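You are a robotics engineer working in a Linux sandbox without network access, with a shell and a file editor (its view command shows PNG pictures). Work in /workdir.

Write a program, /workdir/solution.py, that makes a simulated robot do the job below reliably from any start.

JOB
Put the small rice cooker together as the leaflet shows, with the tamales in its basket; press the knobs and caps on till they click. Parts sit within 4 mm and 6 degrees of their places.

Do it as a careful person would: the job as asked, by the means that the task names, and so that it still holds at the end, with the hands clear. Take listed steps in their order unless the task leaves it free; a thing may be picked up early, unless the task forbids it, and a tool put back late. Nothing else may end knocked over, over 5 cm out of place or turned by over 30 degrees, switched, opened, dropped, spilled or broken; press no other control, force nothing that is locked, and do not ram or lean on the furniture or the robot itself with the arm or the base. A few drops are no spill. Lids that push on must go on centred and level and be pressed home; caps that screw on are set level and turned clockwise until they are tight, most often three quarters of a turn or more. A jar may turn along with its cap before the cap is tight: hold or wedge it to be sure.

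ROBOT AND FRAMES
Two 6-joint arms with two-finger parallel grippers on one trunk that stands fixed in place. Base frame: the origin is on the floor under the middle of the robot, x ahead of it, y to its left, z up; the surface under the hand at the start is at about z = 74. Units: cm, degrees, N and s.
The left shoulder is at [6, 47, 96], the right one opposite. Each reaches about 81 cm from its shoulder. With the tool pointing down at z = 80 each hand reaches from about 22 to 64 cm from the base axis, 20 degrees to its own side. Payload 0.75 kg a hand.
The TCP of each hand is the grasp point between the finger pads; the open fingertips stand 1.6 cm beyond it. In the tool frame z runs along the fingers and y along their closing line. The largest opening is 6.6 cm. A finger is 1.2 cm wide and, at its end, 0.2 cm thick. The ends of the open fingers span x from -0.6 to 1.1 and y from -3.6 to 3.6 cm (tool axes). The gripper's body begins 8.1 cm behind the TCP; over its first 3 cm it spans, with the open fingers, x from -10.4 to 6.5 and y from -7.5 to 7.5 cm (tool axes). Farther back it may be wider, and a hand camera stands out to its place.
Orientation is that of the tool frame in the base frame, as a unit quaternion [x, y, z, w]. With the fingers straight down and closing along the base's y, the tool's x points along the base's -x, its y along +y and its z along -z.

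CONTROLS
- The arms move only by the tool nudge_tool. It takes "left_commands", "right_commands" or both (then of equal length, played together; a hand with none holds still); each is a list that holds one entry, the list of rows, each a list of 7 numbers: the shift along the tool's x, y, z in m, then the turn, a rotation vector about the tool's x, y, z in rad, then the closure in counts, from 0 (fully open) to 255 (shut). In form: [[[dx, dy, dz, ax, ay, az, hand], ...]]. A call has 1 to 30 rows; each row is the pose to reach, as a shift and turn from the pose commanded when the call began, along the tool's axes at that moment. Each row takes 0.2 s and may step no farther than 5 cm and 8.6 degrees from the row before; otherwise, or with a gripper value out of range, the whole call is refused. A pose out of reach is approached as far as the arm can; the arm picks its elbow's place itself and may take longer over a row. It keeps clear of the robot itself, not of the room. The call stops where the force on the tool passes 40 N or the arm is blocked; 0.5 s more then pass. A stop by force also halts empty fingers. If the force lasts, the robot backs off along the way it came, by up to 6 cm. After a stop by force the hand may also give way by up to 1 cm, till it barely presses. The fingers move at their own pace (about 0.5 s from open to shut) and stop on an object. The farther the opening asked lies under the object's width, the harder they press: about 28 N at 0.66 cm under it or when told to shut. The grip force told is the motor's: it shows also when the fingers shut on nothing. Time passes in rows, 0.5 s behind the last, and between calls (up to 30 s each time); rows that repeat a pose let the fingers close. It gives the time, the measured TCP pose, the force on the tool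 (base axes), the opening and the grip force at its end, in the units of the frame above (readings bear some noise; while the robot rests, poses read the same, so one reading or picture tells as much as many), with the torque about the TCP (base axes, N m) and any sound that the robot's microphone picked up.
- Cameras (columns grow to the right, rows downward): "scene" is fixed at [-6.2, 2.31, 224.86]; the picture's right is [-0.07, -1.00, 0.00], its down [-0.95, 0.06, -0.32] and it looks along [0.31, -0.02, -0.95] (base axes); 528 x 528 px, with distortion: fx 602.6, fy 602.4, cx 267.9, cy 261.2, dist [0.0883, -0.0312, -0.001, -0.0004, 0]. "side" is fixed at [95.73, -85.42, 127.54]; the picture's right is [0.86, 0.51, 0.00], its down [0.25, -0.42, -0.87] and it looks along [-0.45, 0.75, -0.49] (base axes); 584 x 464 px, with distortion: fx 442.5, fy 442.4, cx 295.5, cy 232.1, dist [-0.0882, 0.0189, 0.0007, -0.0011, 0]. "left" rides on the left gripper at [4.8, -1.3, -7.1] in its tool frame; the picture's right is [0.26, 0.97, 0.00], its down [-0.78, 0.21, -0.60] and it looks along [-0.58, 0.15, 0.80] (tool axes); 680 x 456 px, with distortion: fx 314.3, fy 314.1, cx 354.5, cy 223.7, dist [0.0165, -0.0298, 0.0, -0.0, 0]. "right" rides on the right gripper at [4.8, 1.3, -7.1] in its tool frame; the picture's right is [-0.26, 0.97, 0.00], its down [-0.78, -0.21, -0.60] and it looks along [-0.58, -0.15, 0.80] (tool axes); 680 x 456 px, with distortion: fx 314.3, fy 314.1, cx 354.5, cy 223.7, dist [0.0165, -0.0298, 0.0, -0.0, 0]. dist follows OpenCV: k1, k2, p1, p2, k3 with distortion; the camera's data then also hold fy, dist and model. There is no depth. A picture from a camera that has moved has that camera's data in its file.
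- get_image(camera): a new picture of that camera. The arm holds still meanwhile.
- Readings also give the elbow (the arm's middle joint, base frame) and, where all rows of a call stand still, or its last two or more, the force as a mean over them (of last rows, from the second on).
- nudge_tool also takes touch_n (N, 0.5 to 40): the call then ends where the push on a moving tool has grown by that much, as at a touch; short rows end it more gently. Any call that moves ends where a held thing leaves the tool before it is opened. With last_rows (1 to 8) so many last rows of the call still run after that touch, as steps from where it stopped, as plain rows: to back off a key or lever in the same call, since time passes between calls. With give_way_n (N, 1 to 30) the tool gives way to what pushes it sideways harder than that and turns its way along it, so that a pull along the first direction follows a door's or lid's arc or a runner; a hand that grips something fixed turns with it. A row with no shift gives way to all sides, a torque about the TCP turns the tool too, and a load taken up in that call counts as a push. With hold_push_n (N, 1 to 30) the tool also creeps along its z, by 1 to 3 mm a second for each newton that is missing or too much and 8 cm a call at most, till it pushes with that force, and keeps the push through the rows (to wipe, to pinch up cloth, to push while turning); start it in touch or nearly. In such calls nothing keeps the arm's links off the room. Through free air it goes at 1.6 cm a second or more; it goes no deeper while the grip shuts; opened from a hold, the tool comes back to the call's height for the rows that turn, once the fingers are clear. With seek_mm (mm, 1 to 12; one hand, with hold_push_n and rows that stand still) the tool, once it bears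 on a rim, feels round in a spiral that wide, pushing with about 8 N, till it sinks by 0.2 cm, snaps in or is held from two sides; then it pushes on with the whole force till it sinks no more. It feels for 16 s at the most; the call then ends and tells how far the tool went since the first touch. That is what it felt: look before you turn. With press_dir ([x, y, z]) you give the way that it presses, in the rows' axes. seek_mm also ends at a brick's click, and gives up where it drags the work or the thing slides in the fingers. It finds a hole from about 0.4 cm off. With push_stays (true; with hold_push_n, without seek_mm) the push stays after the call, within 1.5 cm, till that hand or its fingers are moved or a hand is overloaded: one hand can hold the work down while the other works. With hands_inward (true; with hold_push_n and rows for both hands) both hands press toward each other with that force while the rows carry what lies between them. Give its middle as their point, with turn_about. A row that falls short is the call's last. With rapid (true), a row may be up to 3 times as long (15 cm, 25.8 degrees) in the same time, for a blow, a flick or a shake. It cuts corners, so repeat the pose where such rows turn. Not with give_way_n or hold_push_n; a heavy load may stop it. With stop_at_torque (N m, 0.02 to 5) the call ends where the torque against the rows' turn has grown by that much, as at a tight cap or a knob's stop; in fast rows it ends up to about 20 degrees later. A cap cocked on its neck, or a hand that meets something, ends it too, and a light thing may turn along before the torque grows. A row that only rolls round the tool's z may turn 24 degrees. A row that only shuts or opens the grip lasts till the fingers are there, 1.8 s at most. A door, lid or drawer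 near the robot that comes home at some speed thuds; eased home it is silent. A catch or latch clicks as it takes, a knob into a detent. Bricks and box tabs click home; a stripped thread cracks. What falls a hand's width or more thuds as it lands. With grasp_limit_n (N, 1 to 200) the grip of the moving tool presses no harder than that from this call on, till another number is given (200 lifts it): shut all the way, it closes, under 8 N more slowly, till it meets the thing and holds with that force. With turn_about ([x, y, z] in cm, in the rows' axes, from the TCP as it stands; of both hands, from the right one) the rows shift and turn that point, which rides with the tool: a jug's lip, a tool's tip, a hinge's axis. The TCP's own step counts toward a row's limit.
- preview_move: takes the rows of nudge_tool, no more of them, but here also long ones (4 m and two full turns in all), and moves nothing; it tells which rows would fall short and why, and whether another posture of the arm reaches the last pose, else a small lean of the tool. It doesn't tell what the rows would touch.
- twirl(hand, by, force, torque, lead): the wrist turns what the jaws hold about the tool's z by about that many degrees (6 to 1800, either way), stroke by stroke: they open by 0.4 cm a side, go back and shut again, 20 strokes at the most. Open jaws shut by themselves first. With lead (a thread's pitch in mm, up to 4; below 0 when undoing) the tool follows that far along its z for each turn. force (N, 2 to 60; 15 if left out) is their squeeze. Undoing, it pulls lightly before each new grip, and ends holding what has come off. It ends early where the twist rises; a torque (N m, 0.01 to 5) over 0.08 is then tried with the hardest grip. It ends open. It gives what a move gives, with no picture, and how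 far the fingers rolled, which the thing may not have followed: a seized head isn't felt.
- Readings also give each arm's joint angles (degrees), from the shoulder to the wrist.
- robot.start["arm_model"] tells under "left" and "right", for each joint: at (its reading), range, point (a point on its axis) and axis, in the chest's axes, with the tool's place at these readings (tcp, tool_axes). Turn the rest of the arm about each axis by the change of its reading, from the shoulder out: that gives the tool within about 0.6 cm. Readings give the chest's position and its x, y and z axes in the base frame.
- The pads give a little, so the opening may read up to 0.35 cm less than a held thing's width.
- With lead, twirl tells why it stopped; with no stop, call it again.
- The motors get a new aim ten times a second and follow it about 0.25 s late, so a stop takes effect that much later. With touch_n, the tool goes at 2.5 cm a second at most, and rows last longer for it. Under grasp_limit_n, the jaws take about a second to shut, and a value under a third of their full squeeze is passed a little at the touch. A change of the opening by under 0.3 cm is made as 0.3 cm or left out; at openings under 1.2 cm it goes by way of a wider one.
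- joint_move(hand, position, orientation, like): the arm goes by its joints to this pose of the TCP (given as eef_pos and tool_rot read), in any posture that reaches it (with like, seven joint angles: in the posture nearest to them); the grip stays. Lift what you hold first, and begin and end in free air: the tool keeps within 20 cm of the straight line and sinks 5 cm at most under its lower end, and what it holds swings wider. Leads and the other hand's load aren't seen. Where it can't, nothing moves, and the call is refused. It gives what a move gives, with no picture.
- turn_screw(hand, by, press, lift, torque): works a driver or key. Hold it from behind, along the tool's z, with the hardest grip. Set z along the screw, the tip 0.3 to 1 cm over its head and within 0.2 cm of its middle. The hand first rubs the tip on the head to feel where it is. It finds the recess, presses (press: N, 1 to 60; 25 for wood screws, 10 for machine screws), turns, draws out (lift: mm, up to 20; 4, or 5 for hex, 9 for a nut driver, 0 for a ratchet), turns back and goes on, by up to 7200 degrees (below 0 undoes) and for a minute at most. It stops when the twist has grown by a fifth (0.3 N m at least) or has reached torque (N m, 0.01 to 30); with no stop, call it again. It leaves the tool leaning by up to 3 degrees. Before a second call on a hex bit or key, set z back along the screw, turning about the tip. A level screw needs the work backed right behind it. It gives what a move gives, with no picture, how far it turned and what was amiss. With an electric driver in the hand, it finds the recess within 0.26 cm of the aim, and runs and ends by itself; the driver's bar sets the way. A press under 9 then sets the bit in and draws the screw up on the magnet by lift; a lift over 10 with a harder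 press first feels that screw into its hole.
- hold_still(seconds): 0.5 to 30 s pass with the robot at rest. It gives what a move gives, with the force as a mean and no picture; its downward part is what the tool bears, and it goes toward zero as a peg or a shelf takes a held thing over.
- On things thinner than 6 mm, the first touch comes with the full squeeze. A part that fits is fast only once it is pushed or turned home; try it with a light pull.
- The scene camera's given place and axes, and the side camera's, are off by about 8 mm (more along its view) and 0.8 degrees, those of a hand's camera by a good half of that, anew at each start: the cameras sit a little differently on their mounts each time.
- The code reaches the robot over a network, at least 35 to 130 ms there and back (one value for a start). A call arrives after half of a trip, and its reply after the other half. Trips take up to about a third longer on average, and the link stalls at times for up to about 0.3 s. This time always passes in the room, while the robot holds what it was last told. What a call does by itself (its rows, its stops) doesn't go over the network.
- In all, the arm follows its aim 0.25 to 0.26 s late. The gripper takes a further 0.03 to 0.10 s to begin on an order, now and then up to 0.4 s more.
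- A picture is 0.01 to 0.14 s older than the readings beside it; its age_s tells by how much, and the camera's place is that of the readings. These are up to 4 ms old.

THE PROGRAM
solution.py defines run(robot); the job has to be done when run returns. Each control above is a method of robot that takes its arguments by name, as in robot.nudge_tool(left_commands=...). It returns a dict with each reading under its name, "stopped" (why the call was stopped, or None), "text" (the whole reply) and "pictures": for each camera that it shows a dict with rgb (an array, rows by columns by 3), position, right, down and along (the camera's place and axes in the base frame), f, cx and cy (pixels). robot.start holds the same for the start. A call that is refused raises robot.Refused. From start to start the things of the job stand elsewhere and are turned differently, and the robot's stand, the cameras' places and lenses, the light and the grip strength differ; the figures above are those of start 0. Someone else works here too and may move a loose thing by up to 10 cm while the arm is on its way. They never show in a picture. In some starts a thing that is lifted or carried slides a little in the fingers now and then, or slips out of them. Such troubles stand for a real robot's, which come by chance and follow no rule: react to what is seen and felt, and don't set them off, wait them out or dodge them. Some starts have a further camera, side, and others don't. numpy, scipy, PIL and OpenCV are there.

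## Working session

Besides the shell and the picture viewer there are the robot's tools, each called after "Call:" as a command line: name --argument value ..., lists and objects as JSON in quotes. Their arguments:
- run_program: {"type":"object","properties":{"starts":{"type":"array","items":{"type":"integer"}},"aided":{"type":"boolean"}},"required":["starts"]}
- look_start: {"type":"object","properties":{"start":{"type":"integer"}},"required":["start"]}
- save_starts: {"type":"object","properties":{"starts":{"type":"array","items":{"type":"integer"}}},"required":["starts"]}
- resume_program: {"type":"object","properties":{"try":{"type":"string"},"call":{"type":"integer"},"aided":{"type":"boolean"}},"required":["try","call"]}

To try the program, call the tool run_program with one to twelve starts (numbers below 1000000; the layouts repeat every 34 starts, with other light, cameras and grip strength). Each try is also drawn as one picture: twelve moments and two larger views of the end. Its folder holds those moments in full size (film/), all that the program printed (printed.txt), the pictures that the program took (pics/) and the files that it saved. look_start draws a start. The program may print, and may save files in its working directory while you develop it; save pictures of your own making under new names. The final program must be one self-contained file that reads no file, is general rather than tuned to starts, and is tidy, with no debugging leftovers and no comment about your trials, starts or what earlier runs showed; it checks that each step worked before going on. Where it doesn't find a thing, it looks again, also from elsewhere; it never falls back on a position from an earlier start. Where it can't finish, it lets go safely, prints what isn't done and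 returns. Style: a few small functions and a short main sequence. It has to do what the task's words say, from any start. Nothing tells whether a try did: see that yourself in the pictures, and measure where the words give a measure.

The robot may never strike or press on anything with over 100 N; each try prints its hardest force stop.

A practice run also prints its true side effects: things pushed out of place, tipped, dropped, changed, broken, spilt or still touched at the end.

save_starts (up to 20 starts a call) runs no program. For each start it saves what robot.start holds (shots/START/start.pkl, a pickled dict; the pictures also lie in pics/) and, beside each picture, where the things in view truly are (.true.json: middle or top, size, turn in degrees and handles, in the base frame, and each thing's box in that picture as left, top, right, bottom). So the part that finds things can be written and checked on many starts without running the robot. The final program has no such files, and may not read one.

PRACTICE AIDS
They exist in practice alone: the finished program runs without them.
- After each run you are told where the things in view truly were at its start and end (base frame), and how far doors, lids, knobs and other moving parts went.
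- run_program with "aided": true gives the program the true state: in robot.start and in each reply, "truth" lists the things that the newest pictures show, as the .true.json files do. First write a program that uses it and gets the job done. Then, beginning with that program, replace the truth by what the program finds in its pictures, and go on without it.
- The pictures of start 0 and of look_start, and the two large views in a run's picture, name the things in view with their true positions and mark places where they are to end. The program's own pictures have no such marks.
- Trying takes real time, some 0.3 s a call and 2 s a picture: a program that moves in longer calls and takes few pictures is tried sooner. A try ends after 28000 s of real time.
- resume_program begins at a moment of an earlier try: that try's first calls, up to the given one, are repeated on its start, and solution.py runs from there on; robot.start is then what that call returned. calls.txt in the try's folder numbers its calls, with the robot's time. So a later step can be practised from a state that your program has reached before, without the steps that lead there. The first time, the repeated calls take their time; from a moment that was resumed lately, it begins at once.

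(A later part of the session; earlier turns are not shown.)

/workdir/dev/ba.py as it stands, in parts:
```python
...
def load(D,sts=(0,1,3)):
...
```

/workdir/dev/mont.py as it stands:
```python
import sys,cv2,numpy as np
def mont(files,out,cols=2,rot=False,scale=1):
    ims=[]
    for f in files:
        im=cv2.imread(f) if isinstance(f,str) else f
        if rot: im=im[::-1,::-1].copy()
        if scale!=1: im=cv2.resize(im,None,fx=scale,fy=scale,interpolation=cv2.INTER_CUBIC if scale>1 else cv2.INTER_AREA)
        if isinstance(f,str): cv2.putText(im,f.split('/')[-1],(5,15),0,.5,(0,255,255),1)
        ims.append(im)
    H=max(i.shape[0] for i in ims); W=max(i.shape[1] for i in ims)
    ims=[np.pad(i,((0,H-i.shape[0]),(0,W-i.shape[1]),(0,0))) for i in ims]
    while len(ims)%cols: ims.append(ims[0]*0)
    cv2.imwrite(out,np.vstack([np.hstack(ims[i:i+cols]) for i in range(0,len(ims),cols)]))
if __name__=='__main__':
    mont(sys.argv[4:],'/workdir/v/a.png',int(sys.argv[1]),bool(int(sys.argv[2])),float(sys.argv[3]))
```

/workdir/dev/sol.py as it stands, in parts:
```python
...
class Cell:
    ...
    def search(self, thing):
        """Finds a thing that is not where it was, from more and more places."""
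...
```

```bash
cd /workdir; cat > dev/lg.sh <<'E'
#!/bin/bash
# lg.sh run from to
grep -v '^$' runs/$1/printed.txt | awk -v a=$2 -v b=$3 '{n=substr($1,2,length($1)-2)+0; if(n>=a&&n<=b)print}' | sed -E 's/ +/ /g; s/\[ /[/g; s/ \]/]/g' | cut -c1-${4:-170}
E
chmod +x dev/lg.sh; dev/lg.sh 012_start0 59 100; dev/lg.sh 012_start0 143 178
```

```text
[59] placed timer knob 0.45 off [-0.01 -0.01 0.04] t0.5 y0.0 | err [-0.03 -0.22 -0.02] T0 z4.0
[59] checkpoint 1 t=103
[59] plan button cap left 0.09 True tilt 15.0 lean 0.0 0.0
[63] pick button cap 0.66 | err [-0.47 0.05 -0.15] T0
[66] pick button cap 0.68 | err [-0.46 0.05 -0.18] T0
[67] grip 2.0 27.7 [0.09 0.07 0.12]
[69] held button cap 0.55 | err [-0.49 0. -0.21] T4 hand [-0.09 -0.06 -0.16] [0.1 -0.6 -0.]
[73] held button cap 0.54 | err [0.06 -0.17 -0.08] T3 hand [-0.06 -0.08 -0.18] [0.2 -0.9 -0.]
[73] over button cap 0.60 off [0.18 -0.16 3.36] t0.3 y0.0 | err [0.06 -0.17 -0.08] T3 z7.4 hand [-0.06 -0.08 -0.18] [0.2 -0.9 -0.]
[75] held button cap 0.48 | err [0.1 -0.23 -0.08] T3 hand [-0.04 -0.09 -0.2] [0.2 -1.2 -0.1]
[75] over button cap 0.58 off [-0.18 -0.02 1.86] t0.5 y0.0 | err [0.1 -0.23 -0.08] T3 z5.9 hand [-0.04 -0.09 -0.2] [0.2 -1.2 -0.1]
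[77] entry button cap 0.00 off [-0.01 0.15 1.17] t0.5 y0.0 hand [-0.04 -0.09 -0.2] [0.2 -1.2 -0.1]
[78] probe 0.08 button cap 0.00 off [0.01 0.03 0.34] t0.4 y0.0 hand [-0.04 -0.09 -0.2] [0.2 -1.2 -0.1]
[79] down button cap 0.00 off [0. 0.04 0.09] t0.5 y0.0 hand [-0.04 -0.09 -0.2] [0.2 -1.2 -0.1]
[80] push 8 [3.7, -4.3, 16.2] button cap 0.00 off [-0.02 0.06 0.09] t0.7 y0.0 hand [-0.04 -0.09 -0.2] [0.2 -1.2 -0.1]
[81] push 16 [-2.8, 5.9, 19.9] button cap 0.00 off [-0.03 0.08 0.08] t0.7 y0.0 hand [-0.04 -0.09 -0.2] [0.2 -1.2 -0.1]
[82] push 24 [7.5, -10.7, 30.9] button cap 0.00 off [-0.05 0.14 0.08] t0.6 y0.0 hand [-0.04 -0.09 -0.2] [0.2 -1.2 -0.1]
[83] push 31 [2.8, -1.7, 34.5] button cap 0.00 off [-0.06 0.15 0.07] t0.6 y0.0 hand [-0.04 -0.09 -0.2] [0.2 -1.2 -0.1]
[86] held button cap 0.53 | err [0.1 -0.2 -0.13] T3 hand [-0.04 -0.09 -0.2] [0.1 -1.5 -0.1]
[86] over button cap 0.61 off [0.01 -0.12 3.11] t0.2 y0.0 | err [0.1 -0.2 -0.13] T3 z7.1 hand [-0.04 -0.09 -0.2] [0.1 -1.5 -0.1]
[88] held button cap 0.51 | err [0.05 -0.2 -0.17] T3 hand [-0.04 -0.09 -0.2] [0.1 -1.8 -0.1]
[88] over button cap 0.60 off [0.11 -0.07 2.08] t0.1 y0.0 | err [0.05 -0.2 -0.17] T3 z6.1 hand [-0.04 -0.09 -0.2] [0.1 -1.8 -0.1]
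[90] entry button cap 0.00 off [-0.04 -0.09 1.06] t0.3 y0.0 hand [-0.04 -0.09 -0.2] [0.1 -1.8 -0.1]
[91] probe 0.06 button cap 0.00 off [0.04 0.08 0.32] t0.1 y0.0 hand [-0.04 -0.09 -0.2] [0.1 -1.8 -0.1]
[92] down button cap 0.00 off [0.01 0.07 0.1] t0.2 y0.0 hand [-0.04 -0.09 -0.2] [0.1 -1.8 -0.1]
[93] push 8 [-0.2, 2.4, 12.6] button cap 0.00 off [0.01 0.09 0.09] t0.2 y0.0 hand [-0.04 -0.09 -0.2] [0.1 -1.8 -0.1]
[94] push 16 [5.9, -7.7, 24.3] button cap 0.00 off [-0.01 0.13 0.08] t0.3 y0.0 hand [-0.04 -0.09 -0.2] [0.1 -1.8 -0.1]
[95] push 24 [1.3, 1.2, 29.2] button cap 0.00 off [-0.01 0.12 0.09] t0.3 y0.0 hand [-0.04 -0.09 -0.2] [0.1 -1.8 -0.1]
[96] push 31 [2.1, -1.0, 33.3] button cap 0.00 off [-0.03 0.13 0.09] t0.3 y0.0 hand [-0.04 -0.09 -0.2] [0.1 -1.8 -0.1]
[99] held button cap 0.54 | err [0.08 -0.18 -0.07] T3 hand [-0.03 -0.08 -0.2] [0.1 -2.1 -0.1]
[99] over button cap 0.60 off [-0. -0.04 3.17] t0.1 y0.0 | err [0.08 -0.18 -0.07] T3 z7.2 hand [-0.03 -0.08 -0.2] [0.1 -2.1 -0.1]
[143] plan button cap left 0.09 True tilt 15.0 lean 0.0 0.0
[146] pick button cap 0.51 | err [-0.04 -0.31 -0.06] T0
[149] pick button cap 0.51 | err [-0.09 -0.44 -0.07] T0
[150] grip 2.0 27.8 [0.06 -0.01 0.05]
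[152] held button cap 0.49 | err [-0.01 -0.43 -0.13] T0 hand [-0.02 -0.08 -0.03] [0.1 0.1 -0.]
[155] held button cap 0.57 | err [0.09 -0.25 -0.14] T1 hand [-0.01 -0.09 -0.03] [0.1 -0.4 -0.1]
[155] over button cap 0.59 off [-0.12 0.09 3.4] t0.5 y0.0 | err [0.09 -0.25 -0.14] T1 z7.4 hand [-0.01 -0.09 -0.03] [0.1 -0.4 -0.1]
[157] held button cap 0.55 | err [0.08 -0.2 -0.06] T1 hand [-0.01 -0.09 -0.03] [0.2 -0.9 -0.1]
[157] over button cap 0.58 off [0.35 0.09 2.18] t1.1 y0.0 | err [0.08 -0.2 -0.06] T1 z6.2 hand [-0.01 -0.09 -0.03] [0.2 -0.9 -0.1]
[159] entry button cap 0.00 off [0.01 0.1 1.16] t0.1 y0.0 hand [-0.01 -0.09 -0.03] [0.2 -0.9 -0.1]
[160] probe -0.12 button cap 0.00 off [-0.05 0.03 0.14] t0.3 y0.0 hand [-0.01 -0.09 -0.03] [0.2 -0.9 -0.1]
[161] down button cap 0.00 off [-0.02 0.01 0.05] t0.3 y0.0 hand [-0.01 -0.09 -0.03] [0.2 -0.9 -0.1]
[162] push 8 [-2.9, 5.0, 10.8] button cap 0.00 off [-0.01 0.02 0.01] t0.4 y0.0 hand [-0.01 -0.09 -0.03] [0.2 -0.9 -0.1]
[163] push 16 [-1.6, 3.3, 14.7] button cap 0.00 off [-0.06 0.08 -0.05] t0.4 y0.0 hand [-0.01 -0.09 -0.03] [0.2 -0.9 -0.1]
[164] push 24 [9.3, -12.4, 27.3] button cap 0.00 off [-0.06 0.11 -0.06] t0.3 y0.0 hand [-0.01 -0.09 -0.03] [0.2 -0.9 -0.1]
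[165] push 31 [0.9, 1.4, 28.4] button cap 0.00 off [-0.07 0.11 -0.05] t0.4 y0.0 hand [-0.01 -0.09 -0.03] [0.2 -0.9 -0.1]
[168] held button cap 0.57 | err [0.12 -0.22 -0.11] T0 hand [-0.01 -0.08 -0.02] [0.1 -1.3 -0.1]
[168] over button cap 0.57 off [0.06 0.02 3.33] t0.5 y0.0 | err [0.12 -0.22 -0.11] T0 z7.4 hand [-0.01 -0.08 -0.02] [0.1 -1.3 -0.1]
[170] held button cap 0.53 | err [0.17 -0.18 -0.08] T0 hand [-0.01 -0.09 -0.03] [0.1 -1.4 -0.1]
[170] over button cap 0.59 off [0.03 -0.23 2.06] t0.1 y0.0 | err [0.17 -0.18 -0.08] T0 z6.1 hand [-0.01 -0.09 -0.03] [0.1 -1.4 -0.1]
[171] entry button cap 0.00 off [0.04 0.01 1.35] t0.2 y0.0 hand [-0.01 -0.09 -0.03] [0.1 -1.4 -0.1]
[172] probe 0.42 button cap 0.00 off [0.07 0.2 0.68] t0.7 y0.0 hand [-0.01 -0.09 -0.03] [0.1 -1.4 -0.1]
[173] down button cap 0.00 off [0.13 0.16 0.6] t0.4 y0.0 hand [-0.01 -0.09 -0.03] [0.1 -1.4 -0.1]
[174] heard snap
[174] push 8 [1.1, -1.2, 14.6] button cap 0.00 off [0.02 0.09 -0.03] t0.3 y0.0 hand [-0.01 -0.09 -0.03] [0.1 -1.4 -0.1]
[178] placed button cap 0.59 off [-0. 0.02 -0.03] t0.4 y0.0 | err [0.14 -0.15 -0.07] T0 z4.0
[178] checkpoint 2 t=272
[178] plan pot left 0.02 True tilt 30.0 lean 0.0 0.4
```

```bash
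cd /workdir; dev/lg.sh 012_start5 37 100
```

```text
[37] find leaflet 0.78
[37] find drip cup 0.64
[37] find vent cap 0.68
[37] find button cap 0.57
[37] find float valve 0.54
[37] find paddle holder 0.64
[37] find lid knob 0.53
[37] find paddle 0.57
[37] find timer knob 0.56
[37] find tamale 0.69
[37] find paddle socket 0.53
[37] find valve socket 0.23
[37] find tamale 0.74
[37] find tamale 0.49
[37] checkpoint 0 t=62
[37] plan timer knob left 0.03 True tilt 10.0 lean 0.0 -0.0
[40] pick timer knob 0.53 | err [-0.25 -0.47 -0.15] T0
[42] pick timer knob 0.45 | err [-0.24 -0.41 -0.11] T0
[43] grip 2.55 32.5 [0.18 -0.18 -0.05]
[45] held timer knob 0.45 | err [-0.25 -0.4 0.02] T0 hand [0. 0.15 -0.14] [-0.1 -0.1 0.]
[48] held timer knob 0.49 | err [-0.05 -0.19 -0.09] T0 hand [0.01 0.15 -0.14] [-0.1 0.2 -0.]
[48] over timer knob 0.65 off [0.43 0.14 3.47] t0.1 y0.0 | err [-0.05 -0.19 -0.09] T0 z7.5 hand [0.01 0.15 -0.14] [-0.1 0.2 -0.]
[50] held timer knob 0.43 | err [-0.02 -0.19 -0.09] T0 hand [0.06 0.18 -0.22] [0.6 -1.2 0.3]
[50] over timer knob 0.63 off [-0.17 0.07 1.97] t1.3 y0.0 | err [-0.02 -0.19 -0.09] T0 z6.0 hand [0.06 0.18 -0.22] [0.6 -1.2 0.3]
[52] entry timer knob 0.00 off [-0.04 -0.01 0.93] t0.5 y0.0 hand [0.06 0.18 -0.22] [0.6 -1.2 0.3]
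[53] probe 0.58 timer knob 0.00 off [0.23 0.15 0.83] t0.6 y0.0 hand [0.06 0.18 -0.22] [0.6 -1.2 0.3]
[54] down timer knob 0.00 off [0.34 0.36 0.64] t1.4 y0.0 hand [0.06 0.18 -0.22] [0.6 -1.2 0.3]
[55] push 8 [4.4, -6.7, 17.9] timer knob 0.00 off [0.28 0.43 0.43] t1.6 y0.0 hand [0.06 0.18 -0.22] [0.6 -1.2 0.3]
[56] push 16 [6.3, -10.8, 27.3] timer knob 0.00 off [0.28 0.43 0.39] t1.6 y0.0 hand [0.06 0.18 -0.22] [0.6 -1.2 0.3]
[57] push 24 [9.1, -13.2, 26.4] timer knob 0.00 off [0.22 0.36 0.18] t1.6 y0.0 hand [0.06 0.18 -0.22] [0.6 -1.2 0.3]
[58] push 31 [2.6, -7.1, 29.3] timer knob 0.00 off [-0.11 -0.22 -0.8] t0.2 y0.0 hand [0.06 0.18 -0.22] [0.6 -1.2 0.3]
[61] held timer knob 0.45 | err [-0. -0.31 -0.14] T6 hand [-0.36 0.16 -1.01] [0.3 5.2 0.]
[61] over timer knob 0.64 off [0.14 0.11 4.13] t6.6 y0.0 | err [-0. -0.31 -0.14] T6 z8.0 hand [-0.36 0.16 -1.01] [0.3 5.2 0.]
[63] held timer knob 0.46 | err [-0. -0.31 -0.07] T1 hand [-0.36 0.16 -1.03] [0.1 5.6 0.1]
[63] over timer knob 0.65 off [0.18 0.29 2.29] t0.5 y0.0 | err [-0. -0.31 -0.07] T1 z6.3 hand [-0.36 0.16 -1.03] [0.1 5.6 0.1]
[65] entry timer knob 0.00 off [-0.13 -0.09 0.95] t0.2 y0.0 hand [-0.36 0.16 -1.03] [0.1 5.6 0.1]
[66] probe 0.44 timer knob 0.00 off [0.03 0.08 0.7] t0.7 y0.0 hand [-0.36 0.16 -1.03] [0.1 5.6 0.1]
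[67] down timer knob 0.00 off [0.09 0.15 0.6] t0.5 y0.0 hand [-0.36 0.16 -1.03] [0.1 5.6 0.1]
[68] push 8 [-5.2, 6.8, 17.6] timer knob 0.00 off [0.15 0.27 0.36] t0.7 y0.0 hand [-0.36 0.16 -1.03] [0.1 5.6 0.1]
[69] push 16 [-2.4, 3.8, 20.8] timer knob 0.00 off [0.17 0.24 0.17] t0.7 y0.0 hand [-0.36 0.16 -1.03] [0.1 5.6 0.1]
[70] push 24 [-3.6, 5.7, 29.6] timer knob 0.00 off [0.16 0.25 0.15] t0.7 y0.0 hand [-0.36 0.16 -1.03] [0.1 5.6 0.1]
[71] TROUBLE the left arm was stopped: stopped in row 2 (left hand): the force on the tool passed its limit at 41 N (the readings are from after the stop); the commanded 
[75] held timer knob 0.14 | err [-0.5 -0.38 -0.2] T25 hand [-0.36 0.16 -1.02] [0.1 5.6 0.1]
```

```bash
cd /workdir; cat > dev/q1.py <<'E'
import sys,pickle,numpy as np
log=pickle.load(open('/workdir/runs/%s/log.pkl'%sys.argv[1],'rb'))
for i in range(int(sys.argv[3]),int(sys.argv[4])):
    n,k,o,t=log[i]
    tr=[x for x in o.get('truth') or [] if x['name'] in sys.argv[2].split(',')]
    print(i,n,[(x['name'][:6],x['centre'],x['yaw'],x['tilt'],x['foot_top_z']) for x in tr],o.get('heard'),o.get('left_eef_pos'),o.get('left_contact_force'))
print(log[int(sys.argv[3])][2].get('truth')[:2])
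E
python dev/q1.py 012_start0 'button cap' 157 180; python dev/q1.py 012_start0 'button cap,small cooker body' 75 86
```

```text
157 get_image [('button', [38.9, -3.0, 81.0], -13.0, 1, [80.2, 81.9])] None None None
158 nudge_tool [('button', [38.7, -2.6, 80.3], -13.0, 1, [79.5, 81.1])] None [39.26, -2.05, 80.93] [-5.6, 8.2, 0.5]
159 nudge_tool [('button', [38.9, -2.7, 80.0], -13.0, 0, [79.2, 80.8])] None [39.48, -2.14, 80.67] [-0.3, 0.4, 3.0]
160 nudge_tool [('button', [38.8, -2.6, 79.0], -13.0, 0, [78.2, 79.8])] None [39.41, -2.06, 79.65] [2.3, -3.9, 2.3]
161 nudge_tool [('button', [38.8, -2.7, 78.9], -13.0, 0, [78.1, 79.7])] None [39.4, -2.11, 79.56] [-6.8, 11.3, 2.0]
162 nudge_tool [('button', [38.8, -2.7, 78.9], -13.0, 1, [78.1, 79.7])] None [39.43, -2.11, 79.52] [-2.9, 5.0, 10.8]
163 nudge_tool [('button', [38.8, -2.7, 78.8], -13.0, 0, [78.0, 79.6])] None [39.49, -2.07, 79.46] [-1.6, 3.3, 14.7]
164 nudge_tool [('button', [38.8, -2.7, 78.8], -13.0, 0, [78.0, 79.6])] None [39.52, -2.05, 79.45] [9.3, -12.4, 27.3]
165 nudge_tool [('button', [38.8, -2.7, 78.8], -13.0, 0, [78.0, 79.6])] None [39.52, -2.04, 79.46] [0.9, 1.4, 28.4]
166 nudge_tool [('button', [38.8, -2.6, 78.9], -13.0, 0, [78.1, 79.7])] None [39.43, -2.07, 79.55] [-6.0, 10.2, 2.0]
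167 nudge_tool [('button', [38.8, -2.7, 82.2], -13.0, 0, [81.4, 83.0])] None [39.35, -2.25, 82.82] [0.1, 2.0, -5.1]
168 get_image [('button', [38.8, -2.7, 82.2], -13.0, 0, [81.4, 83.0])] None None None
169 nudge_tool [('button', [38.5, -2.7, 80.9], -13.0, 0, [80.1, 81.7])] None [39.13, -2.14, 81.55] [0.7, -1.6, 3.1]
170 get_image [('button', [38.5, -2.7, 80.9], -13.0, 0, [80.1, 81.7])] None None None
171 nudge_tool [('button', [38.8, -2.7, 80.2], -13.0, 0, [79.4, 81.0])] None [39.39, -2.14, 80.85] [-5.9, 8.4, 0.6]
172 nudge_tool [('button', [39.0, -2.7, 79.5], -13.0, 0, [78.7, 80.3])] None [39.56, -2.14, 80.17] [1.1, -3.8, 8.8]
173 nudge_tool [('button', [38.9, -2.7, 79.5], -13.0, 2, [78.7, 80.3])] None [39.54, -2.21, 80.1] [-10.7, 17.2, 11.1]
174 nudge_tool [('button', [38.8, -2.7, 78.8], -13.0, 3, [78.0, 79.7])] snap [39.49, -2.1, 79.47] [1.1, -1.2, 14.6]
175 nudge_tool [('button', [38.8, -2.7, 78.8], -13.0, 3, [78.0, 79.7])] None [39.47, -2.12, 79.47] [-7.5, 11.6, 4.6]
176 nudge_tool [('button', [38.8, -2.7, 78.8], -13.0, 0, [78.0, 79.6])] None [39.45, -2.14, 79.5] [-0.8, 1.6, 1.0]
177 nudge_tool [('button', [38.8, -2.7, 78.8], -13.0, 0, [78.0, 79.6])] None [38.11, -1.7, 83.88] [5.3, -7.6, -3.1]
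178 get_image [('button', [38.8, -2.7, 78.8], -13.0, 0, [78.0, 79.6])] None None None
179 nudge_tool [('button', [38.8, -2.7, 78.8], -13.0, 0, [78.0, 79.6])] None [38.02, -1.65, 83.99] [4.5, -7.8, -2.6]
[{'name': 'small cooker body', 'centre': [49.1, 0.0, 79.7], 'size': [23.1, 24.6, 11.5], 'yaw': -91.0, 'tilt': 0, 'foot_top_z': [74.0, 85.5]}, {'name': 'small inner pot', 'centre': [55.4, 22.0, 79.1], 'size': [15.1, 15.1, 9.4], 'yaw': -90.0, 'tilt': 0, 'foot_top_z': [74.4, 83.8]}]
75 get_image [('small ', [49.1, -0.1, 79.7], -90.0, 0, [74.0, 85.5]), ('button', [38.8, -2.6, 80.7], -27.0, 3, [79.9, 81.6])] None None None
76 nudge_tool [('small ', [49.1, -0.1, 79.7], -90.0, 0, [74.0, 85.5]), ('button', [38.9, -3.0, 80.4], -27.0, 4, [79.5, 81.2])] None [39.4, -2.43, 80.87] [-7.6, 11.2, 1.4]
77 nudge_tool [('small ', [49.1, -0.1, 79.7], -90.0, 0, [74.0, 85.5]), ('button', [39.0, -2.8, 80.0], -27.0, 3, [79.2, 80.9])] None [39.51, -2.22, 80.52] [1.1, -2.2, 3.1]
78 nudge_tool [('small ', [49.1, -0.1, 79.7], -90.0, 0, [74.0, 85.5]), ('button', [38.9, -2.8, 79.2], -27.0, 4, [78.3, 80.1])] None [39.43, -2.23, 79.71] [1.8, -2.7, 2.7]
79 nudge_tool [('small ', [49.1, -0.1, 79.7], -90.0, 0, [74.0, 85.5]), ('button', [38.9, -2.8, 79.0], -27.0, 3, [78.1, 79.8])] None [39.41, -2.22, 79.44] [3.3, -4.8, 10.3]
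80 nudge_tool [('small ', [49.1, -0.1, 79.7], -90.0, 0, [74.0, 85.5]), ('button', [38.9, -2.8, 79.0], -27.0, 3, [78.1, 79.8])] None [39.42, -2.2, 79.44] [3.7, -4.3, 16.2]
81 nudge_tool [('small ', [49.1, -0.1, 79.7], -90.0, 0, [74.0, 85.5]), ('button', [38.9, -2.8, 79.0], -27.0, 3, [78.1, 79.8])] None [39.44, -2.19, 79.43] [-2.8, 5.9, 19.9]
82 nudge_tool [('small ', [49.1, -0.1, 79.7], -90.0, 0, [74.0, 85.5]), ('button', [38.9, -2.8, 79.0], -27.0, 3, [78.1, 79.8])] None [39.5, -2.17, 79.43] [7.5, -10.7, 30.9]
83 nudge_tool [('small ', [49.1, -0.1, 79.7], -90.0, 0, [74.0, 85.5]), ('button', [38.9, -2.8, 79.0], -27.0, 3, [78.1, 79.8])] None [39.51, -2.16, 79.42] [2.8, -1.7, 34.5]
84 nudge_tool [('small ', [49.1, -0.1, 79.7], -90.0, 0, [74.0, 85.5]), ('button', [38.9, -2.8, 79.0], -27.0, 3, [78.1, 79.8])] None [39.42, -2.22, 79.44] [-2.6, 6.4, 5.4]
85 nudge_tool [('small ', [49.1, -0.1, 79.7], -90.0, 0, [74.0, 85.5]), ('button', [38.7, -2.8, 82.0], -27.0, 3, [81.1, 82.8])] None [39.2, -2.32, 82.48] [-0.1, 0.6, -4.3]
[{'name': 'small cooker body', 'centre': [49.1, -0.1, 79.7], 'size': [23.1, 24.6, 11.5], 'yaw': -90.0, 'tilt': 0, 'foot_top_z': [74.0, 85.5]}, {'name': 'small inner pot', 'centre': [55.4, 22.0, 79.1], 'size': [15.1, 15.1, 9.4], 'yaw': -90.0, 'tilt': 0, 'foot_top_z': [74.4, 83.8]}]
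```

```bash
cd /workdir; dev/lg.sh 012_start9 350 398 200; dev/lg.sh 012_start8 264 298 200
```

```text
[350] placed float valve 0.64 off [-0. -0.05 -0.09] t0.9 y0.0 | err [0.01 -0.09 0.73] T0 z1.1
[350] checkpoint 10 t=508
[350] plan vent cap right 0.26 True tilt 25.0 lean 0.0 0.0
[354] pick vent cap 0.64 | err [0.57 0.02 0.1] T0
[357] pick vent cap 0.59 | err [0.43 0.06 0.04] T0
[358] grip 5.35 30.0 [-0.04 -0.1 0.15]
[358] TROUBLE the fingers missed the vent cap
[364] search vent cap 2 0.71
[364] plan vent cap right 0.3 True tilt 25.0 lean 0.0 0.0
[367] pick vent cap 0.67 | err [0.37 0.15 0.07] T0
[370] pick vent cap 0.58 | err [0.35 0.18 -0.01] T0
[373] TROUBLE the right arm was stopped: stopped in row 1 (right hand): the force on the tool passed its limit at 40 N (the readings are from after the stop); the commanded pose is now the measured on
[379] search vent cap 2 0.71
[379] plan vent cap right 0.29 True tilt 25.0 lean 0.0 -0.0
[382] pick vent cap 0.66 | err [0.33 0.15 0.07] T0
[384] pick vent cap 0.57 | err [0.33 0.18 -0.01] T0
[386] TROUBLE the right arm was stopped: stopped in row 2 (right hand): the force on the tool passed its limit at 40 N (the readings are from after the stop); the commanded pose is now the measured on
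[391] search vent cap 2 0.7
[391] plan vent cap right 0.3 True tilt 25.0 lean 0.0 0.0
[394] pick vent cap 0.67 | err [0.29 0.16 0.03] T0
[396] pick vent cap 0.57 | err [0.3 0.18 -0.03] T0
[397] grip 4.86 29.8 [0.04 -0.01 0.19]
[397] TROUBLE the fingers missed the vent cap
[264] placed outer lid 0.63 off [0.06 -0.03 -0.03] t0.3 y0.0 | err [-0.03 -0.07 -0.83] T0 z0.2
[264] checkpoint 9 t=409
[264] plan float valve left 0.18 True tilt 25.0 lean 0.0 -0.0
[269] pick float valve 0.55 | err [0.36 0.01 0.02] T0
[272] pick float valve 0.61 | err [0.35 0. 0.01] T0
[273] TROUBLE the left arm was stopped: stopped in row 1 (left hand): the force on the tool passed its limit at 40 N (the readings are from after the stop); the commanded pose is now the measured one
[279] search float valve 2 0.53
[279] plan float valve left 0.16 True tilt 25.0 lean 0.0 0.0
[282] pick float valve 0.56 | err [0.28 -0.05 -0.04] T0
[284] pick float valve 0.56 | err [0.1 -0.01 -0.07] T0
[285] grip 1.46 32.8 [0.08 -0.07 0.01]
[287] held float valve 0.53 | err [0.08 0.04 -0.06] T1 hand [-0.01 0.02 -0.01] [0.1 0.1 -0.]
[290] held float valve 0.55 | err [0.45 0.03 -0.15] T2 hand [0. 0.03 0.01] [0.1 0.2 -0.]
[290] over float valve 0.00 off [0.29 0.25 3.89] t1.3 y0.0 | err [0.2 0.04 0.7] T2 z5.1 hand [0. 0.03 0.01] [0.1 0.2 -0.]
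[292] held float valve 0.52 | err [0.47 -0.01 -0.17] T1 hand [-0.03 0.07 0.06] [1.8 1. 0.]
[292] over float valve 0.00 off [-0.07 -0.11 2.27] t2.2 y0.0 | err [0.22 0. 0.68] T1 z3.5 hand [-0.03 0.07 0.06] [1.8 1. 0.]
[293] entry float valve 0.00 off [-0.02 0.01 1.7] t0.4 y0.0 hand [-0.03 0.07 0.06] [1.8 1. 0.]
[294] probe 0.26 float valve 0.00 off [0.08 -0.03 0.88] t0.3 y0.0 hand [-0.03 0.07 0.06] [1.8 1. 0.]
[295] down float valve 0.00 off [-0.01 -0.11 -0.03] t0.6 y0.0 hand [-0.03 0.07 0.06] [1.8 1. 0.]
[298] placed float valve 0.64 off [0.04 -0.2 -0.11] t1.1 y0.0 | err [0.07 -0.02 0.69] T0 z1.1
[298] checkpoint 10 t=465
[298] plan vent cap right 0.13 True tilt 20.0 lean 0.0 0.0
```

```bash
cd /workdir; ls runs/012_start9/d35*.jpg; python dev/mont.py 2 0 1 runs/012_start0/d168_over.jpg runs/012_start0/d178_placed.jpg runs/012_start9/d35[0-9]_pick.jpg
```

```text
runs/012_start9/d350_placed.jpg
runs/012_start9/d354_pick.jpg
runs/012_start9/d357_pick.jpg
```

View /workdir/v/a.png

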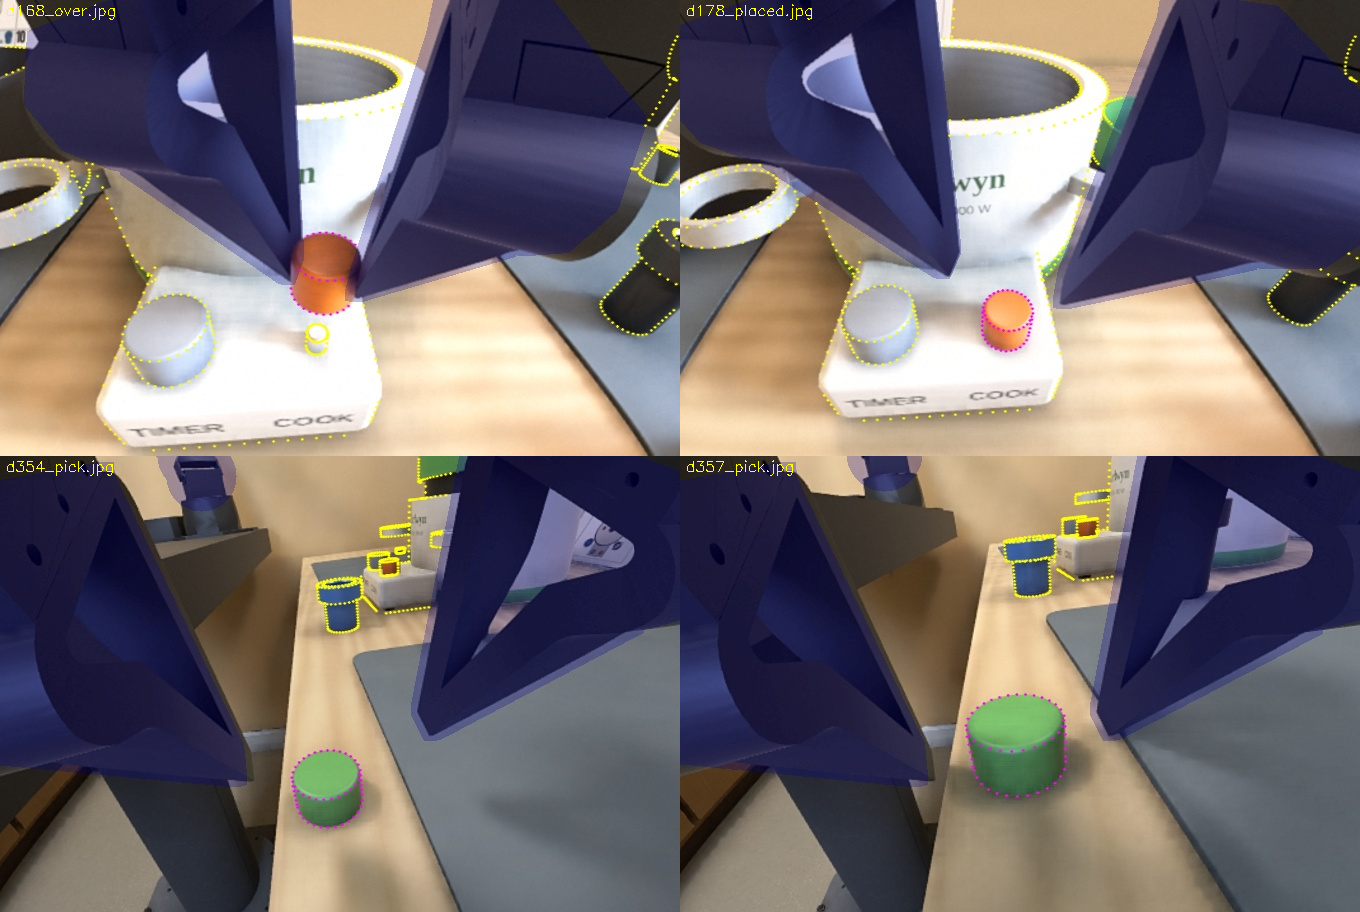

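```bash
cd /workdir; cat > dev/q2.py <<'E'
import sys,pickle,numpy as np
log=pickle.load(open('/workdir/runs/%s/log.pkl'%sys.argv[1],'rb')); h=sys.argv[2]
for i in range(int(sys.argv[4]),int(sys.argv[5])):
    n,k,o,t=log[i]
    tr=[x for x in o.get('truth') or [] if x['name'] in sys.argv[3].split(',')]
    print(i,n[:5],[(x['centre'],x['yaw'],x['tilt']) for x in tr],o.get('heard') or '',o.get(h+'_eef_pos'),o.get(h+'_contact_force'),o.get(h+'_opening'),o.get(h+'_finger_force'))
E
python dev/q2.py 012_start9 right 'vent cap' 353 398; python dev/q2.py 012_start8 left 'float valve' 268 287
```

```text
353 nudge [([28.8, -32.9, 74.8], -153.0, 0)]  [29.11, -35.17, 79.73] [2.2, 0.4, 3.9] 5.89 0.0
354 get_i [([28.8, -32.9, 74.8], -153.0, 0)]  None None None None
355 nudge [([28.8, -32.9, 74.8], -153.0, 0)]  [28.51, -32.81, 75.65] [-5.8, -9.4, 15.3] 5.76 0.0
356 nudge [([28.8, -32.9, 74.8], -153.0, 0)]  [28.38, -32.89, 75.51] [-7.8, -3.7, 16.5] 5.83 0.1
357 get_i [([28.8, -32.9, 74.8], -153.0, 0)]  None None None None
358 nudge [([28.8, -32.9, 74.8], -153.0, 0)]  [28.39, -32.88, 75.5] [-8.3, -6.0, 18.0] 5.35 30.0
359 nudge [([28.8, -32.9, 74.8], -153.0, 0)]  [28.39, -32.88, 75.5] [-9.2, -5.8, 19.2] 5.35 29.7
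360 nudge [([28.5, -33.4, 74.8], -150.0, 0)]  [28.72, -34.95, 79.42] [-0.6, 1.2, -5.9] 4.47 0.1
361 nudge [([28.5, -33.4, 74.8], -150.0, 0)]  [35.95, -48.26, 101.18] [-1.1, 0.9, -4.7] 4.47 0.1
362 get_i [([28.5, -33.4, 74.8], -150.0, 0)]  None None None None
363 nudge [([28.5, -33.4, 74.8], -150.0, 0)]  [22.08, -45.79, 100.97] [6.2, -0.1, 1.6] 4.47 0.1
364 get_i [([28.5, -33.4, 74.8], -150.0, 0)]  None None None None
365 nudge [([28.5, -33.4, 74.8], -150.0, 0)]  [22.02, -45.85, 100.96] [3.4, -1.0, 1.0] 5.87 0.2
366 nudge [([28.5, -33.4, 74.8], -150.0, 0)]  [28.51, -35.56, 79.8] [2.1, -0.1, 4.2] 5.87 0.0
367 get_i [([28.5, -33.4, 74.8], -150.0, 0)]  None None None None
368 nudge [([28.5, -33.4, 74.8], -150.0, 0)]  [28.26, -33.39, 75.56] [-5.2, -4.5, 7.8] 5.83 0.1
369 nudge [([28.5, -33.4, 74.8], -150.0, 0)]  [28.29, -33.36, 75.51] [-0.9, -9.7, 21.3] 5.78 0.0
370 get_i [([28.5, -33.4, 74.8], -150.0, 0)]  None None None None
371 nudge [([28.5, -33.4, 74.8], -150.0, 0)]  [28.33, -33.31, 75.52] [-8.6, -12.2, 24.9] 5.76 0.0
372 nudge [([28.5, -33.4, 74.8], -150.0, 0)]  [28.37, -33.27, 75.51] [-6.5, -18.0, 32.2] 5.67 0.0
373 nudge [([28.5, -33.4, 74.8], -150.0, 0)]  [28.22, -33.29, 75.52] [-3.6, -4.1, 13.9] 6.28 0.1
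374 nudge [([28.5, -33.4, 74.8], -150.0, 0)]  [28.17, -33.29, 75.53] [-4.7, -3.4, 6.4] 4.88 12.0
375 nudge [([28.5, -33.4, 74.8], -150.0, 0)]  [28.72, -35.37, 79.73] [-2.5, 0.3, -4.9] 4.47 0.0
376 nudge [([28.5, -33.4, 74.8], -150.0, 0)]  [35.89, -48.19, 101.17] [0.6, 0.3, -4.6] 4.47 0.1
377 get_i [([28.5, -33.4, 74.8], -150.0, 0)]  None None None None
378 nudge [([28.5, -33.4, 74.8], -150.0, 0)]  [22.24, -45.94, 100.97] [5.8, -0.8, 1.5] 4.47 0.2
379 get_i [([28.5, -33.4, 74.8], -150.0, 0)]  None None None None
380 nudge [([28.5, -33.4, 74.8], -150.0, 0)]  [22.21, -45.91, 100.95] [4.3, 0.4, 1.3] 5.87 0.0
381 nudge [([28.5, -33.4, 74.8], -150.0, 0)]  [28.68, -35.54, 79.93] [1.9, -0.3, 4.3] 5.87 0.1
382 get_i [([28.5, -33.4, 74.8], -150.0, 0)]  None None None None
383 nudge [([28.5, -33.4, 74.8], -150.0, 0)]  [28.14, -33.43, 75.53] [-8.7, -9.3, 16.4] 5.76 0.0
384 get_i [([28.5, -33.4, 74.8], -150.0, 0)]  None None None None
385 nudge [([28.5, -33.4, 74.8], -150.0, 0)]  [28.19, -33.44, 75.51] [-13.9, -14.3, 24.6] 5.71 0.2
386 nudge [([28.5, -33.4, 74.8], -150.0, 0)]  [28.18, -33.43, 75.53] [-4.2, -4.5, 10.8] 5.73 0.0
387 nudge [([28.5, -33.4, 74.8], -150.0, 0)]  [28.66, -35.55, 79.8] [0.9, 0.9, -6.0] 5.87 0.1
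388 nudge [([28.5, -33.4, 74.8], -150.0, 0)]  [36.11, -48.08, 101.0] [0.1, 0.3, -4.8] 5.87 0.0
389 get_i [([28.5, -33.4, 74.8], -150.0, 0)]  None None None None
390 nudge [([28.5, -33.4, 74.8], -150.0, 0)]  [22.0, -45.9, 101.12] [5.1, -0.2, 1.4] 5.87 0.1
391 get_i [([28.5, -33.4, 74.8], -150.0, 0)]  None None None None
392 nudge [([28.5, -33.4, 74.8], -150.0, 0)]  [21.97, -45.9, 101.1] [4.7, -0.7, 1.1] 5.87 0.1
393 nudge [([28.5, -33.4, 74.8], -150.0, 0)]  [28.68, -35.63, 79.67] [2.4, -0.4, 3.3] 5.87 0.1
394 get_i [([28.5, -33.4, 74.8], -150.0, 0)]  None None None None
395 nudge [([28.5, -33.4, 74.8], -150.0, 0)]  [28.24, -33.22, 75.52] [-7.0, -6.9, 12.1] 5.79 0.1
396 get_i [([28.5, -33.4, 74.8], -150.0, 0)]  None None None None
397 nudge [([28.5, -33.4, 74.8], -150.0, 0)]  [28.17, -33.22, 75.53] [-12.0, -8.7, 16.4] 4.86 29.8
268 nudge [([40.9, 31.7, 75.7], -33.0, 0)]  [38.75, 30.32, 81.82] [7.1, -5.6, -3.7] 4.58 0.1
269 get_i [([40.9, 31.7, 75.7], -33.0, 0)]  None None None None
270 nudge [([40.9, 31.7, 75.7], -33.0, 0)]  [40.49, 32.22, 77.61] [-2.7, 1.2, 3.5] 4.58 0.0
271 nudge [([40.9, 31.7, 75.7], -33.0, 0)]  [40.16, 32.22, 77.22] [-4.0, 3.9, 2.0] 4.58 0.0
272 get_i [([40.9, 31.7, 75.7], -33.0, 0)]  None None None None
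273 nudge [([40.7, 32.0, 75.8], -32.0, 3)]  [40.06, 32.25, 77.33] [-1.2, 0.9, 1.5] 1.46 33.0
274 nudge [([40.6, 32.0, 75.7], -32.0, 0)]  [40.02, 32.22, 77.31] [-2.1, 0.7, -0.1] 3.16 0.0
275 nudge [([40.6, 32.0, 75.7], -32.0, 0)]  [38.53, 30.55, 81.43] [-0.1, 1.4, -6.0] 3.16 0.1
276 nudge [([40.6, 32.0, 75.7], -32.0, 0)]  [36.13, 48.01, 101.11] [1.2, -0.6, -5.2] 3.16 0.1
277 get_i [([40.6, 32.0, 75.7], -32.0, 0)]  None None None None
278 nudge [([40.6, 32.0, 75.7], -32.0, 0)]  [22.13, 46.04, 101.05] [7.4, 0.6, 1.3] 3.16 0.0
279 get_i [([40.6, 32.0, 75.7], -32.0, 0)]  None None None None
280 nudge [([40.6, 32.0, 75.7], -32.0, 0)]  [22.09, 46.04, 101.01] [5.0, 0.2, 1.9] 4.56 0.0
281 nudge [([40.6, 32.0, 75.7], -32.0, 0)]  [41.35, 34.51, 82.81] [-6.7, 1.5, 1.5] 4.56 0.1
282 get_i [([40.6, 32.0, 75.7], -32.0, 0)]  None None None None
283 nudge [([40.6, 32.0, 75.7], -32.0, 0)]  [41.49, 32.41, 78.07] [-3.7, 1.7, 3.7] 4.56 0.0
284 get_i [([40.6, 32.0, 75.7], -32.0, 0)]  None None None None
285 nudge [([40.7, 32.0, 75.8], -32.0, 1)]  [41.51, 32.38, 78.06] [-4.0, 0.5, 2.9] 1.46 32.8
286 nudge [([40.5, 32.0, 77.5], -33.0, 1)]  [41.3, 32.3, 79.89] [0.9, -0.7, -5.5] 1.46 33.6
```

```bash
cd /workdir; cat > dev/q3.py <<'E'
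import sys,pickle,re,numpy as np
for run in sys.argv[1:]:
    log=pickle.load(open('/workdir/runs/%s/log.pkl'%run,'rb')); hand=None; line=''
    for l in open('/workdir/runs/%s/printed.txt'%run):
        m=re.match(r'\[(\d+)\] plan .* (left|right) ',l)
        if m: hand=m[2]
        m=re.match(r'\[(\d+)\] (entry|probe|down|push \d+|placed).*?(timer knob|button cap|vent cap|lid knob).*off \[(.*?)\] t([\d.]+)',l)
        if m:
            o=log[int(m[1])][2]; off=np.array(m[4].split(),float); tr=[x for x in o['truth'] if x['name']==m[3]]
            if m[2]=='entry':
                h=re.search(r'hand \[(.*?)\]',l)[1].split(); print(line); line='%s %s %s slid%s T%s'%(run[4:],m[1],m[3][:6],h[2],tr[0]['tilt'] if tr else '?'); continue
            if m[2]=='placed': line+=' ||(%.2f %.2f %.2f)'%tuple(off); continue
            line+=' |%s(%.2f %.2f %.2f) F%.0f%s'%(m[2][:2] if m[2][1]!='u' else '',*off,o[hand+'_contact_force'][2],' SNAP' if o.get('heard') else '')
    print(line)
E
python dev/q3.py 012_start0 012_start1 012_start8 012_start9 012_start18 012_start5 | sed 's/0\././g'
```

```text
start0 51 timer  slid.09 T2 |pr(-.01 .19 .57) F9 |do(-.01 .07 .02) F5 |(-.00 .08 -.03) F12 |(-.05 .11 -.14) F24 SNAP ||(-.01 -.01 .04)
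start0 77 button slid-.2 T3 |pr(.01 .03 .34) F3 |do(.00 .04 .09) F10 |(-.02 .06 .09) F16 |(-.03 .08 .08) F20 |(-.05 .14 .08) F31 |(-.06 .15 .07) F34
start0 90 button slid-.2 T3 |pr(.04 .08 .32) F3 |do(.01 .07 .10) F7 |(.01 .09 .09) F13 |(-.01 .13 .08) F24 |(-.01 .12 .09) F29 |(-.03 .13 .09) F33
start0 102 button slid-.19 T3 |pr(.03 .14 .56) F3 |do(.07 .07 .19) F7 |(.06 .09 .18) F13 |(.05 .10 .17) F19 |(.03 .15 .16) F31 |(.01 .16 .15) F35
start0 115 button slid-.2 T3 |pr(.10 .15 .70) F3 |do(-.01 .09 .09) F10 |(-.02 .11 .08) F17 |(-.04 .13 .08) F21 |(-.05 .14 .08) F24 |(-.06 .17 .07) F33
start0 127 button slid-.21 T7 |pr(.01 .13 .23) F4 |do(.02 .11 .12) F1 |(.01 .14 .11) F10 |(-.00 .16 .10) F19 |(-.04 .17 .09) F28 |(-.05 .18 .09) F31
start0 159 button slid-.03 T0 |pr(-.05 .03 .14) F2 |do(-.02 .01 .05) F2 |(-.01 .02 .01) F11 |(-.06 .08 -.05) F15 |(-.06 .11 -.06) F27 |(-.07 .11 -.05) F28
start0 171 button slid-.03 T0 |pr(.07 .20 .68) F9 |do(.13 .16 .60) F11 |(.02 .09 -.03) F15 SNAP ||(-.00 .02 -.03)
start0 421 vent c slid-. T1 |pr(-.15 .04 .91) F8 |do(-.20 .19 .81) F13 |(-.15 .21 .76) F19 |(-.10 .15 .61) F24 |(.34 -.10 -.45) F26 |(.34 -.13 -.51) F35
start0 433 vent c slid.18 T28 |pr(-.13 .08 .83) F3 |do(.04 .11 -.05) F4 |(.09 .01 -.13) F6 |(.14 -.10 -.19) F15 |(.21 -.21 -.26) F17 |(.20 -.24 -.32) F25
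start0 446 vent c slid.07 T22 |pr(.01 -.01 .58) F3 |do(.03 -.02 .04) F3 |(.05 .07 -.31) F15 |(.19 -.02 -.37) F14 |(.24 -.01 -.44) F25
start0 478 vent c slid.01 T0 |pr(.00 .12 .87) F7 |do(-.09 .29 .77) F13 |(-.08 .24 .67) F21 |(-.01 .15 .50) F26 |(.27 -.02 -.45) F26 |(.27 -.09 -.49) F32
start0 491 vent c slid-1.2 T18 |pr(-.02 .07 1.40) F6 |do(-.09 .10 .90) F13 |(-.11 .12 .71) F26 |(-.13 .10 .67) F34
start0 522 vent c slid-.04 T0 |pr(.05 -.04 .42) F4 |do(.03 -.03 .25) F2 |(.12 -.11 -.19) F7 |(.13 -.13 -.25) F14 SNAP ||(-.02 .03 -.05)
start0 545 lid kn slid-. T0 |pr(-.01 .07 .63) F4 |do(.08 .07 .12) F8 |(.09 .09 .10) F15 |(.01 .12 -.02) F24 SNAP ||(.08 .08 .02)

start1 55 timer  slid-.04 T4 |pr(-.11 -.01 .46) F3 |do(-.04 -.01 .11) F6 |(-.04 -.01 -.06) F13 SNAP ||(.01 -.00 -.05)
start1 79 button slid-.05 T1 |pr(-.04 .07 .25) F2 |do(.03 .12 .08) F3 |(.03 .09 -.04) F14 SNAP ||(.02 .05 -.08)
start1 302 vent c slid.02 T1 |pr(.02 -.00 .74) F2 |do(.02 .09 -.10) F7 |(.04 .07 -.20) F12 SNAP ||(-.01 .05 .05)
start1 325 lid kn slid.01 T1 |pr(.00 .01 .65) F2 |do(.07 .08 .13) F9 |(.06 .08 .10) F13 |(-.00 .04 -.03) F22 SNAP ||(.02 .10 .04)

start8 52 timer  slid-.02 T1 |pr(-.10 .02 .73) F14 |do(-.11 .04 .71) F16 |(-.12 .07 .63) F21 |(.03 -.01 -.27) F20 SNAP ||(-.02 .02 .01)
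start8 76 button slid-.22 T3 |pr(.13 .09 .74) F3 |do(.11 .10 .63) F11 |(-.04 .03 -.09) F13 SNAP ||(.01 .05 -.07)
start8 315 vent c slid-.11 T1 |pr(-.07 .09 .87) F6 |do(-.11 .25 .76) F16 |(-.07 .22 .72) F15 |(.00 .15 .54) F22 |(.18 -.07 -.54) F26 SNAP ||(-.32 -.44 -.05)
start8 340 lid kn slid-.01 T0 |pr(-.03 -.01 .47) F4 |do(.01 .02 .15) F6 |(.06 .08 .09) F12 |(.04 .04 -.01) F19 SNAP ||(.00 .02 .02)

start9 54 timer  slid.05 T1 |pr(-.01 .01 .28) F2 |do(-.04 .05 .14) F3 |(-.04 .05 .02) F16 |(.02 .06 -.05) F18 SNAP ||(-.01 .01 .02)
start9 79 button slid-.14 T2 |pr(-.02 .00 .29) F2 |do(.03 .03 .12) F2 |(.02 .03 -.04) F12 SNAP ||(.01 .01 .00)

start18 52 timer  slid-.05 T1 |pr(-.00 .13 .72) F10 |do(.03 .23 .62) F15 |(-.03 .10 -.05) F16 |(-.04 .08 -.19) F24 SNAP ||(-.02 .01 .01)
start18 77 button slid.02 T2 |pr(.09 -.01 .65) F6 |do(.01 .00 -.02) F12 SNAP ||(-.03 -.00 -.09)

start5 52 timer  slid-.22 T1 |pr(.23 .15 .83) F10 |do(.34 .36 .64) F12 |(.28 .43 .43) F18 |(.28 .43 .39) F27 |(.22 .36 .18) F26 |(-.11 -.22 -.80) F29
start5 65 timer  slid-1.03 T1 |pr(.03 .08 .70) F8 |do(.09 .15 .60) F14 |(.15 .27 .36) F18 |(.17 .24 .17) F21 |(.16 .25 .15) F30
```

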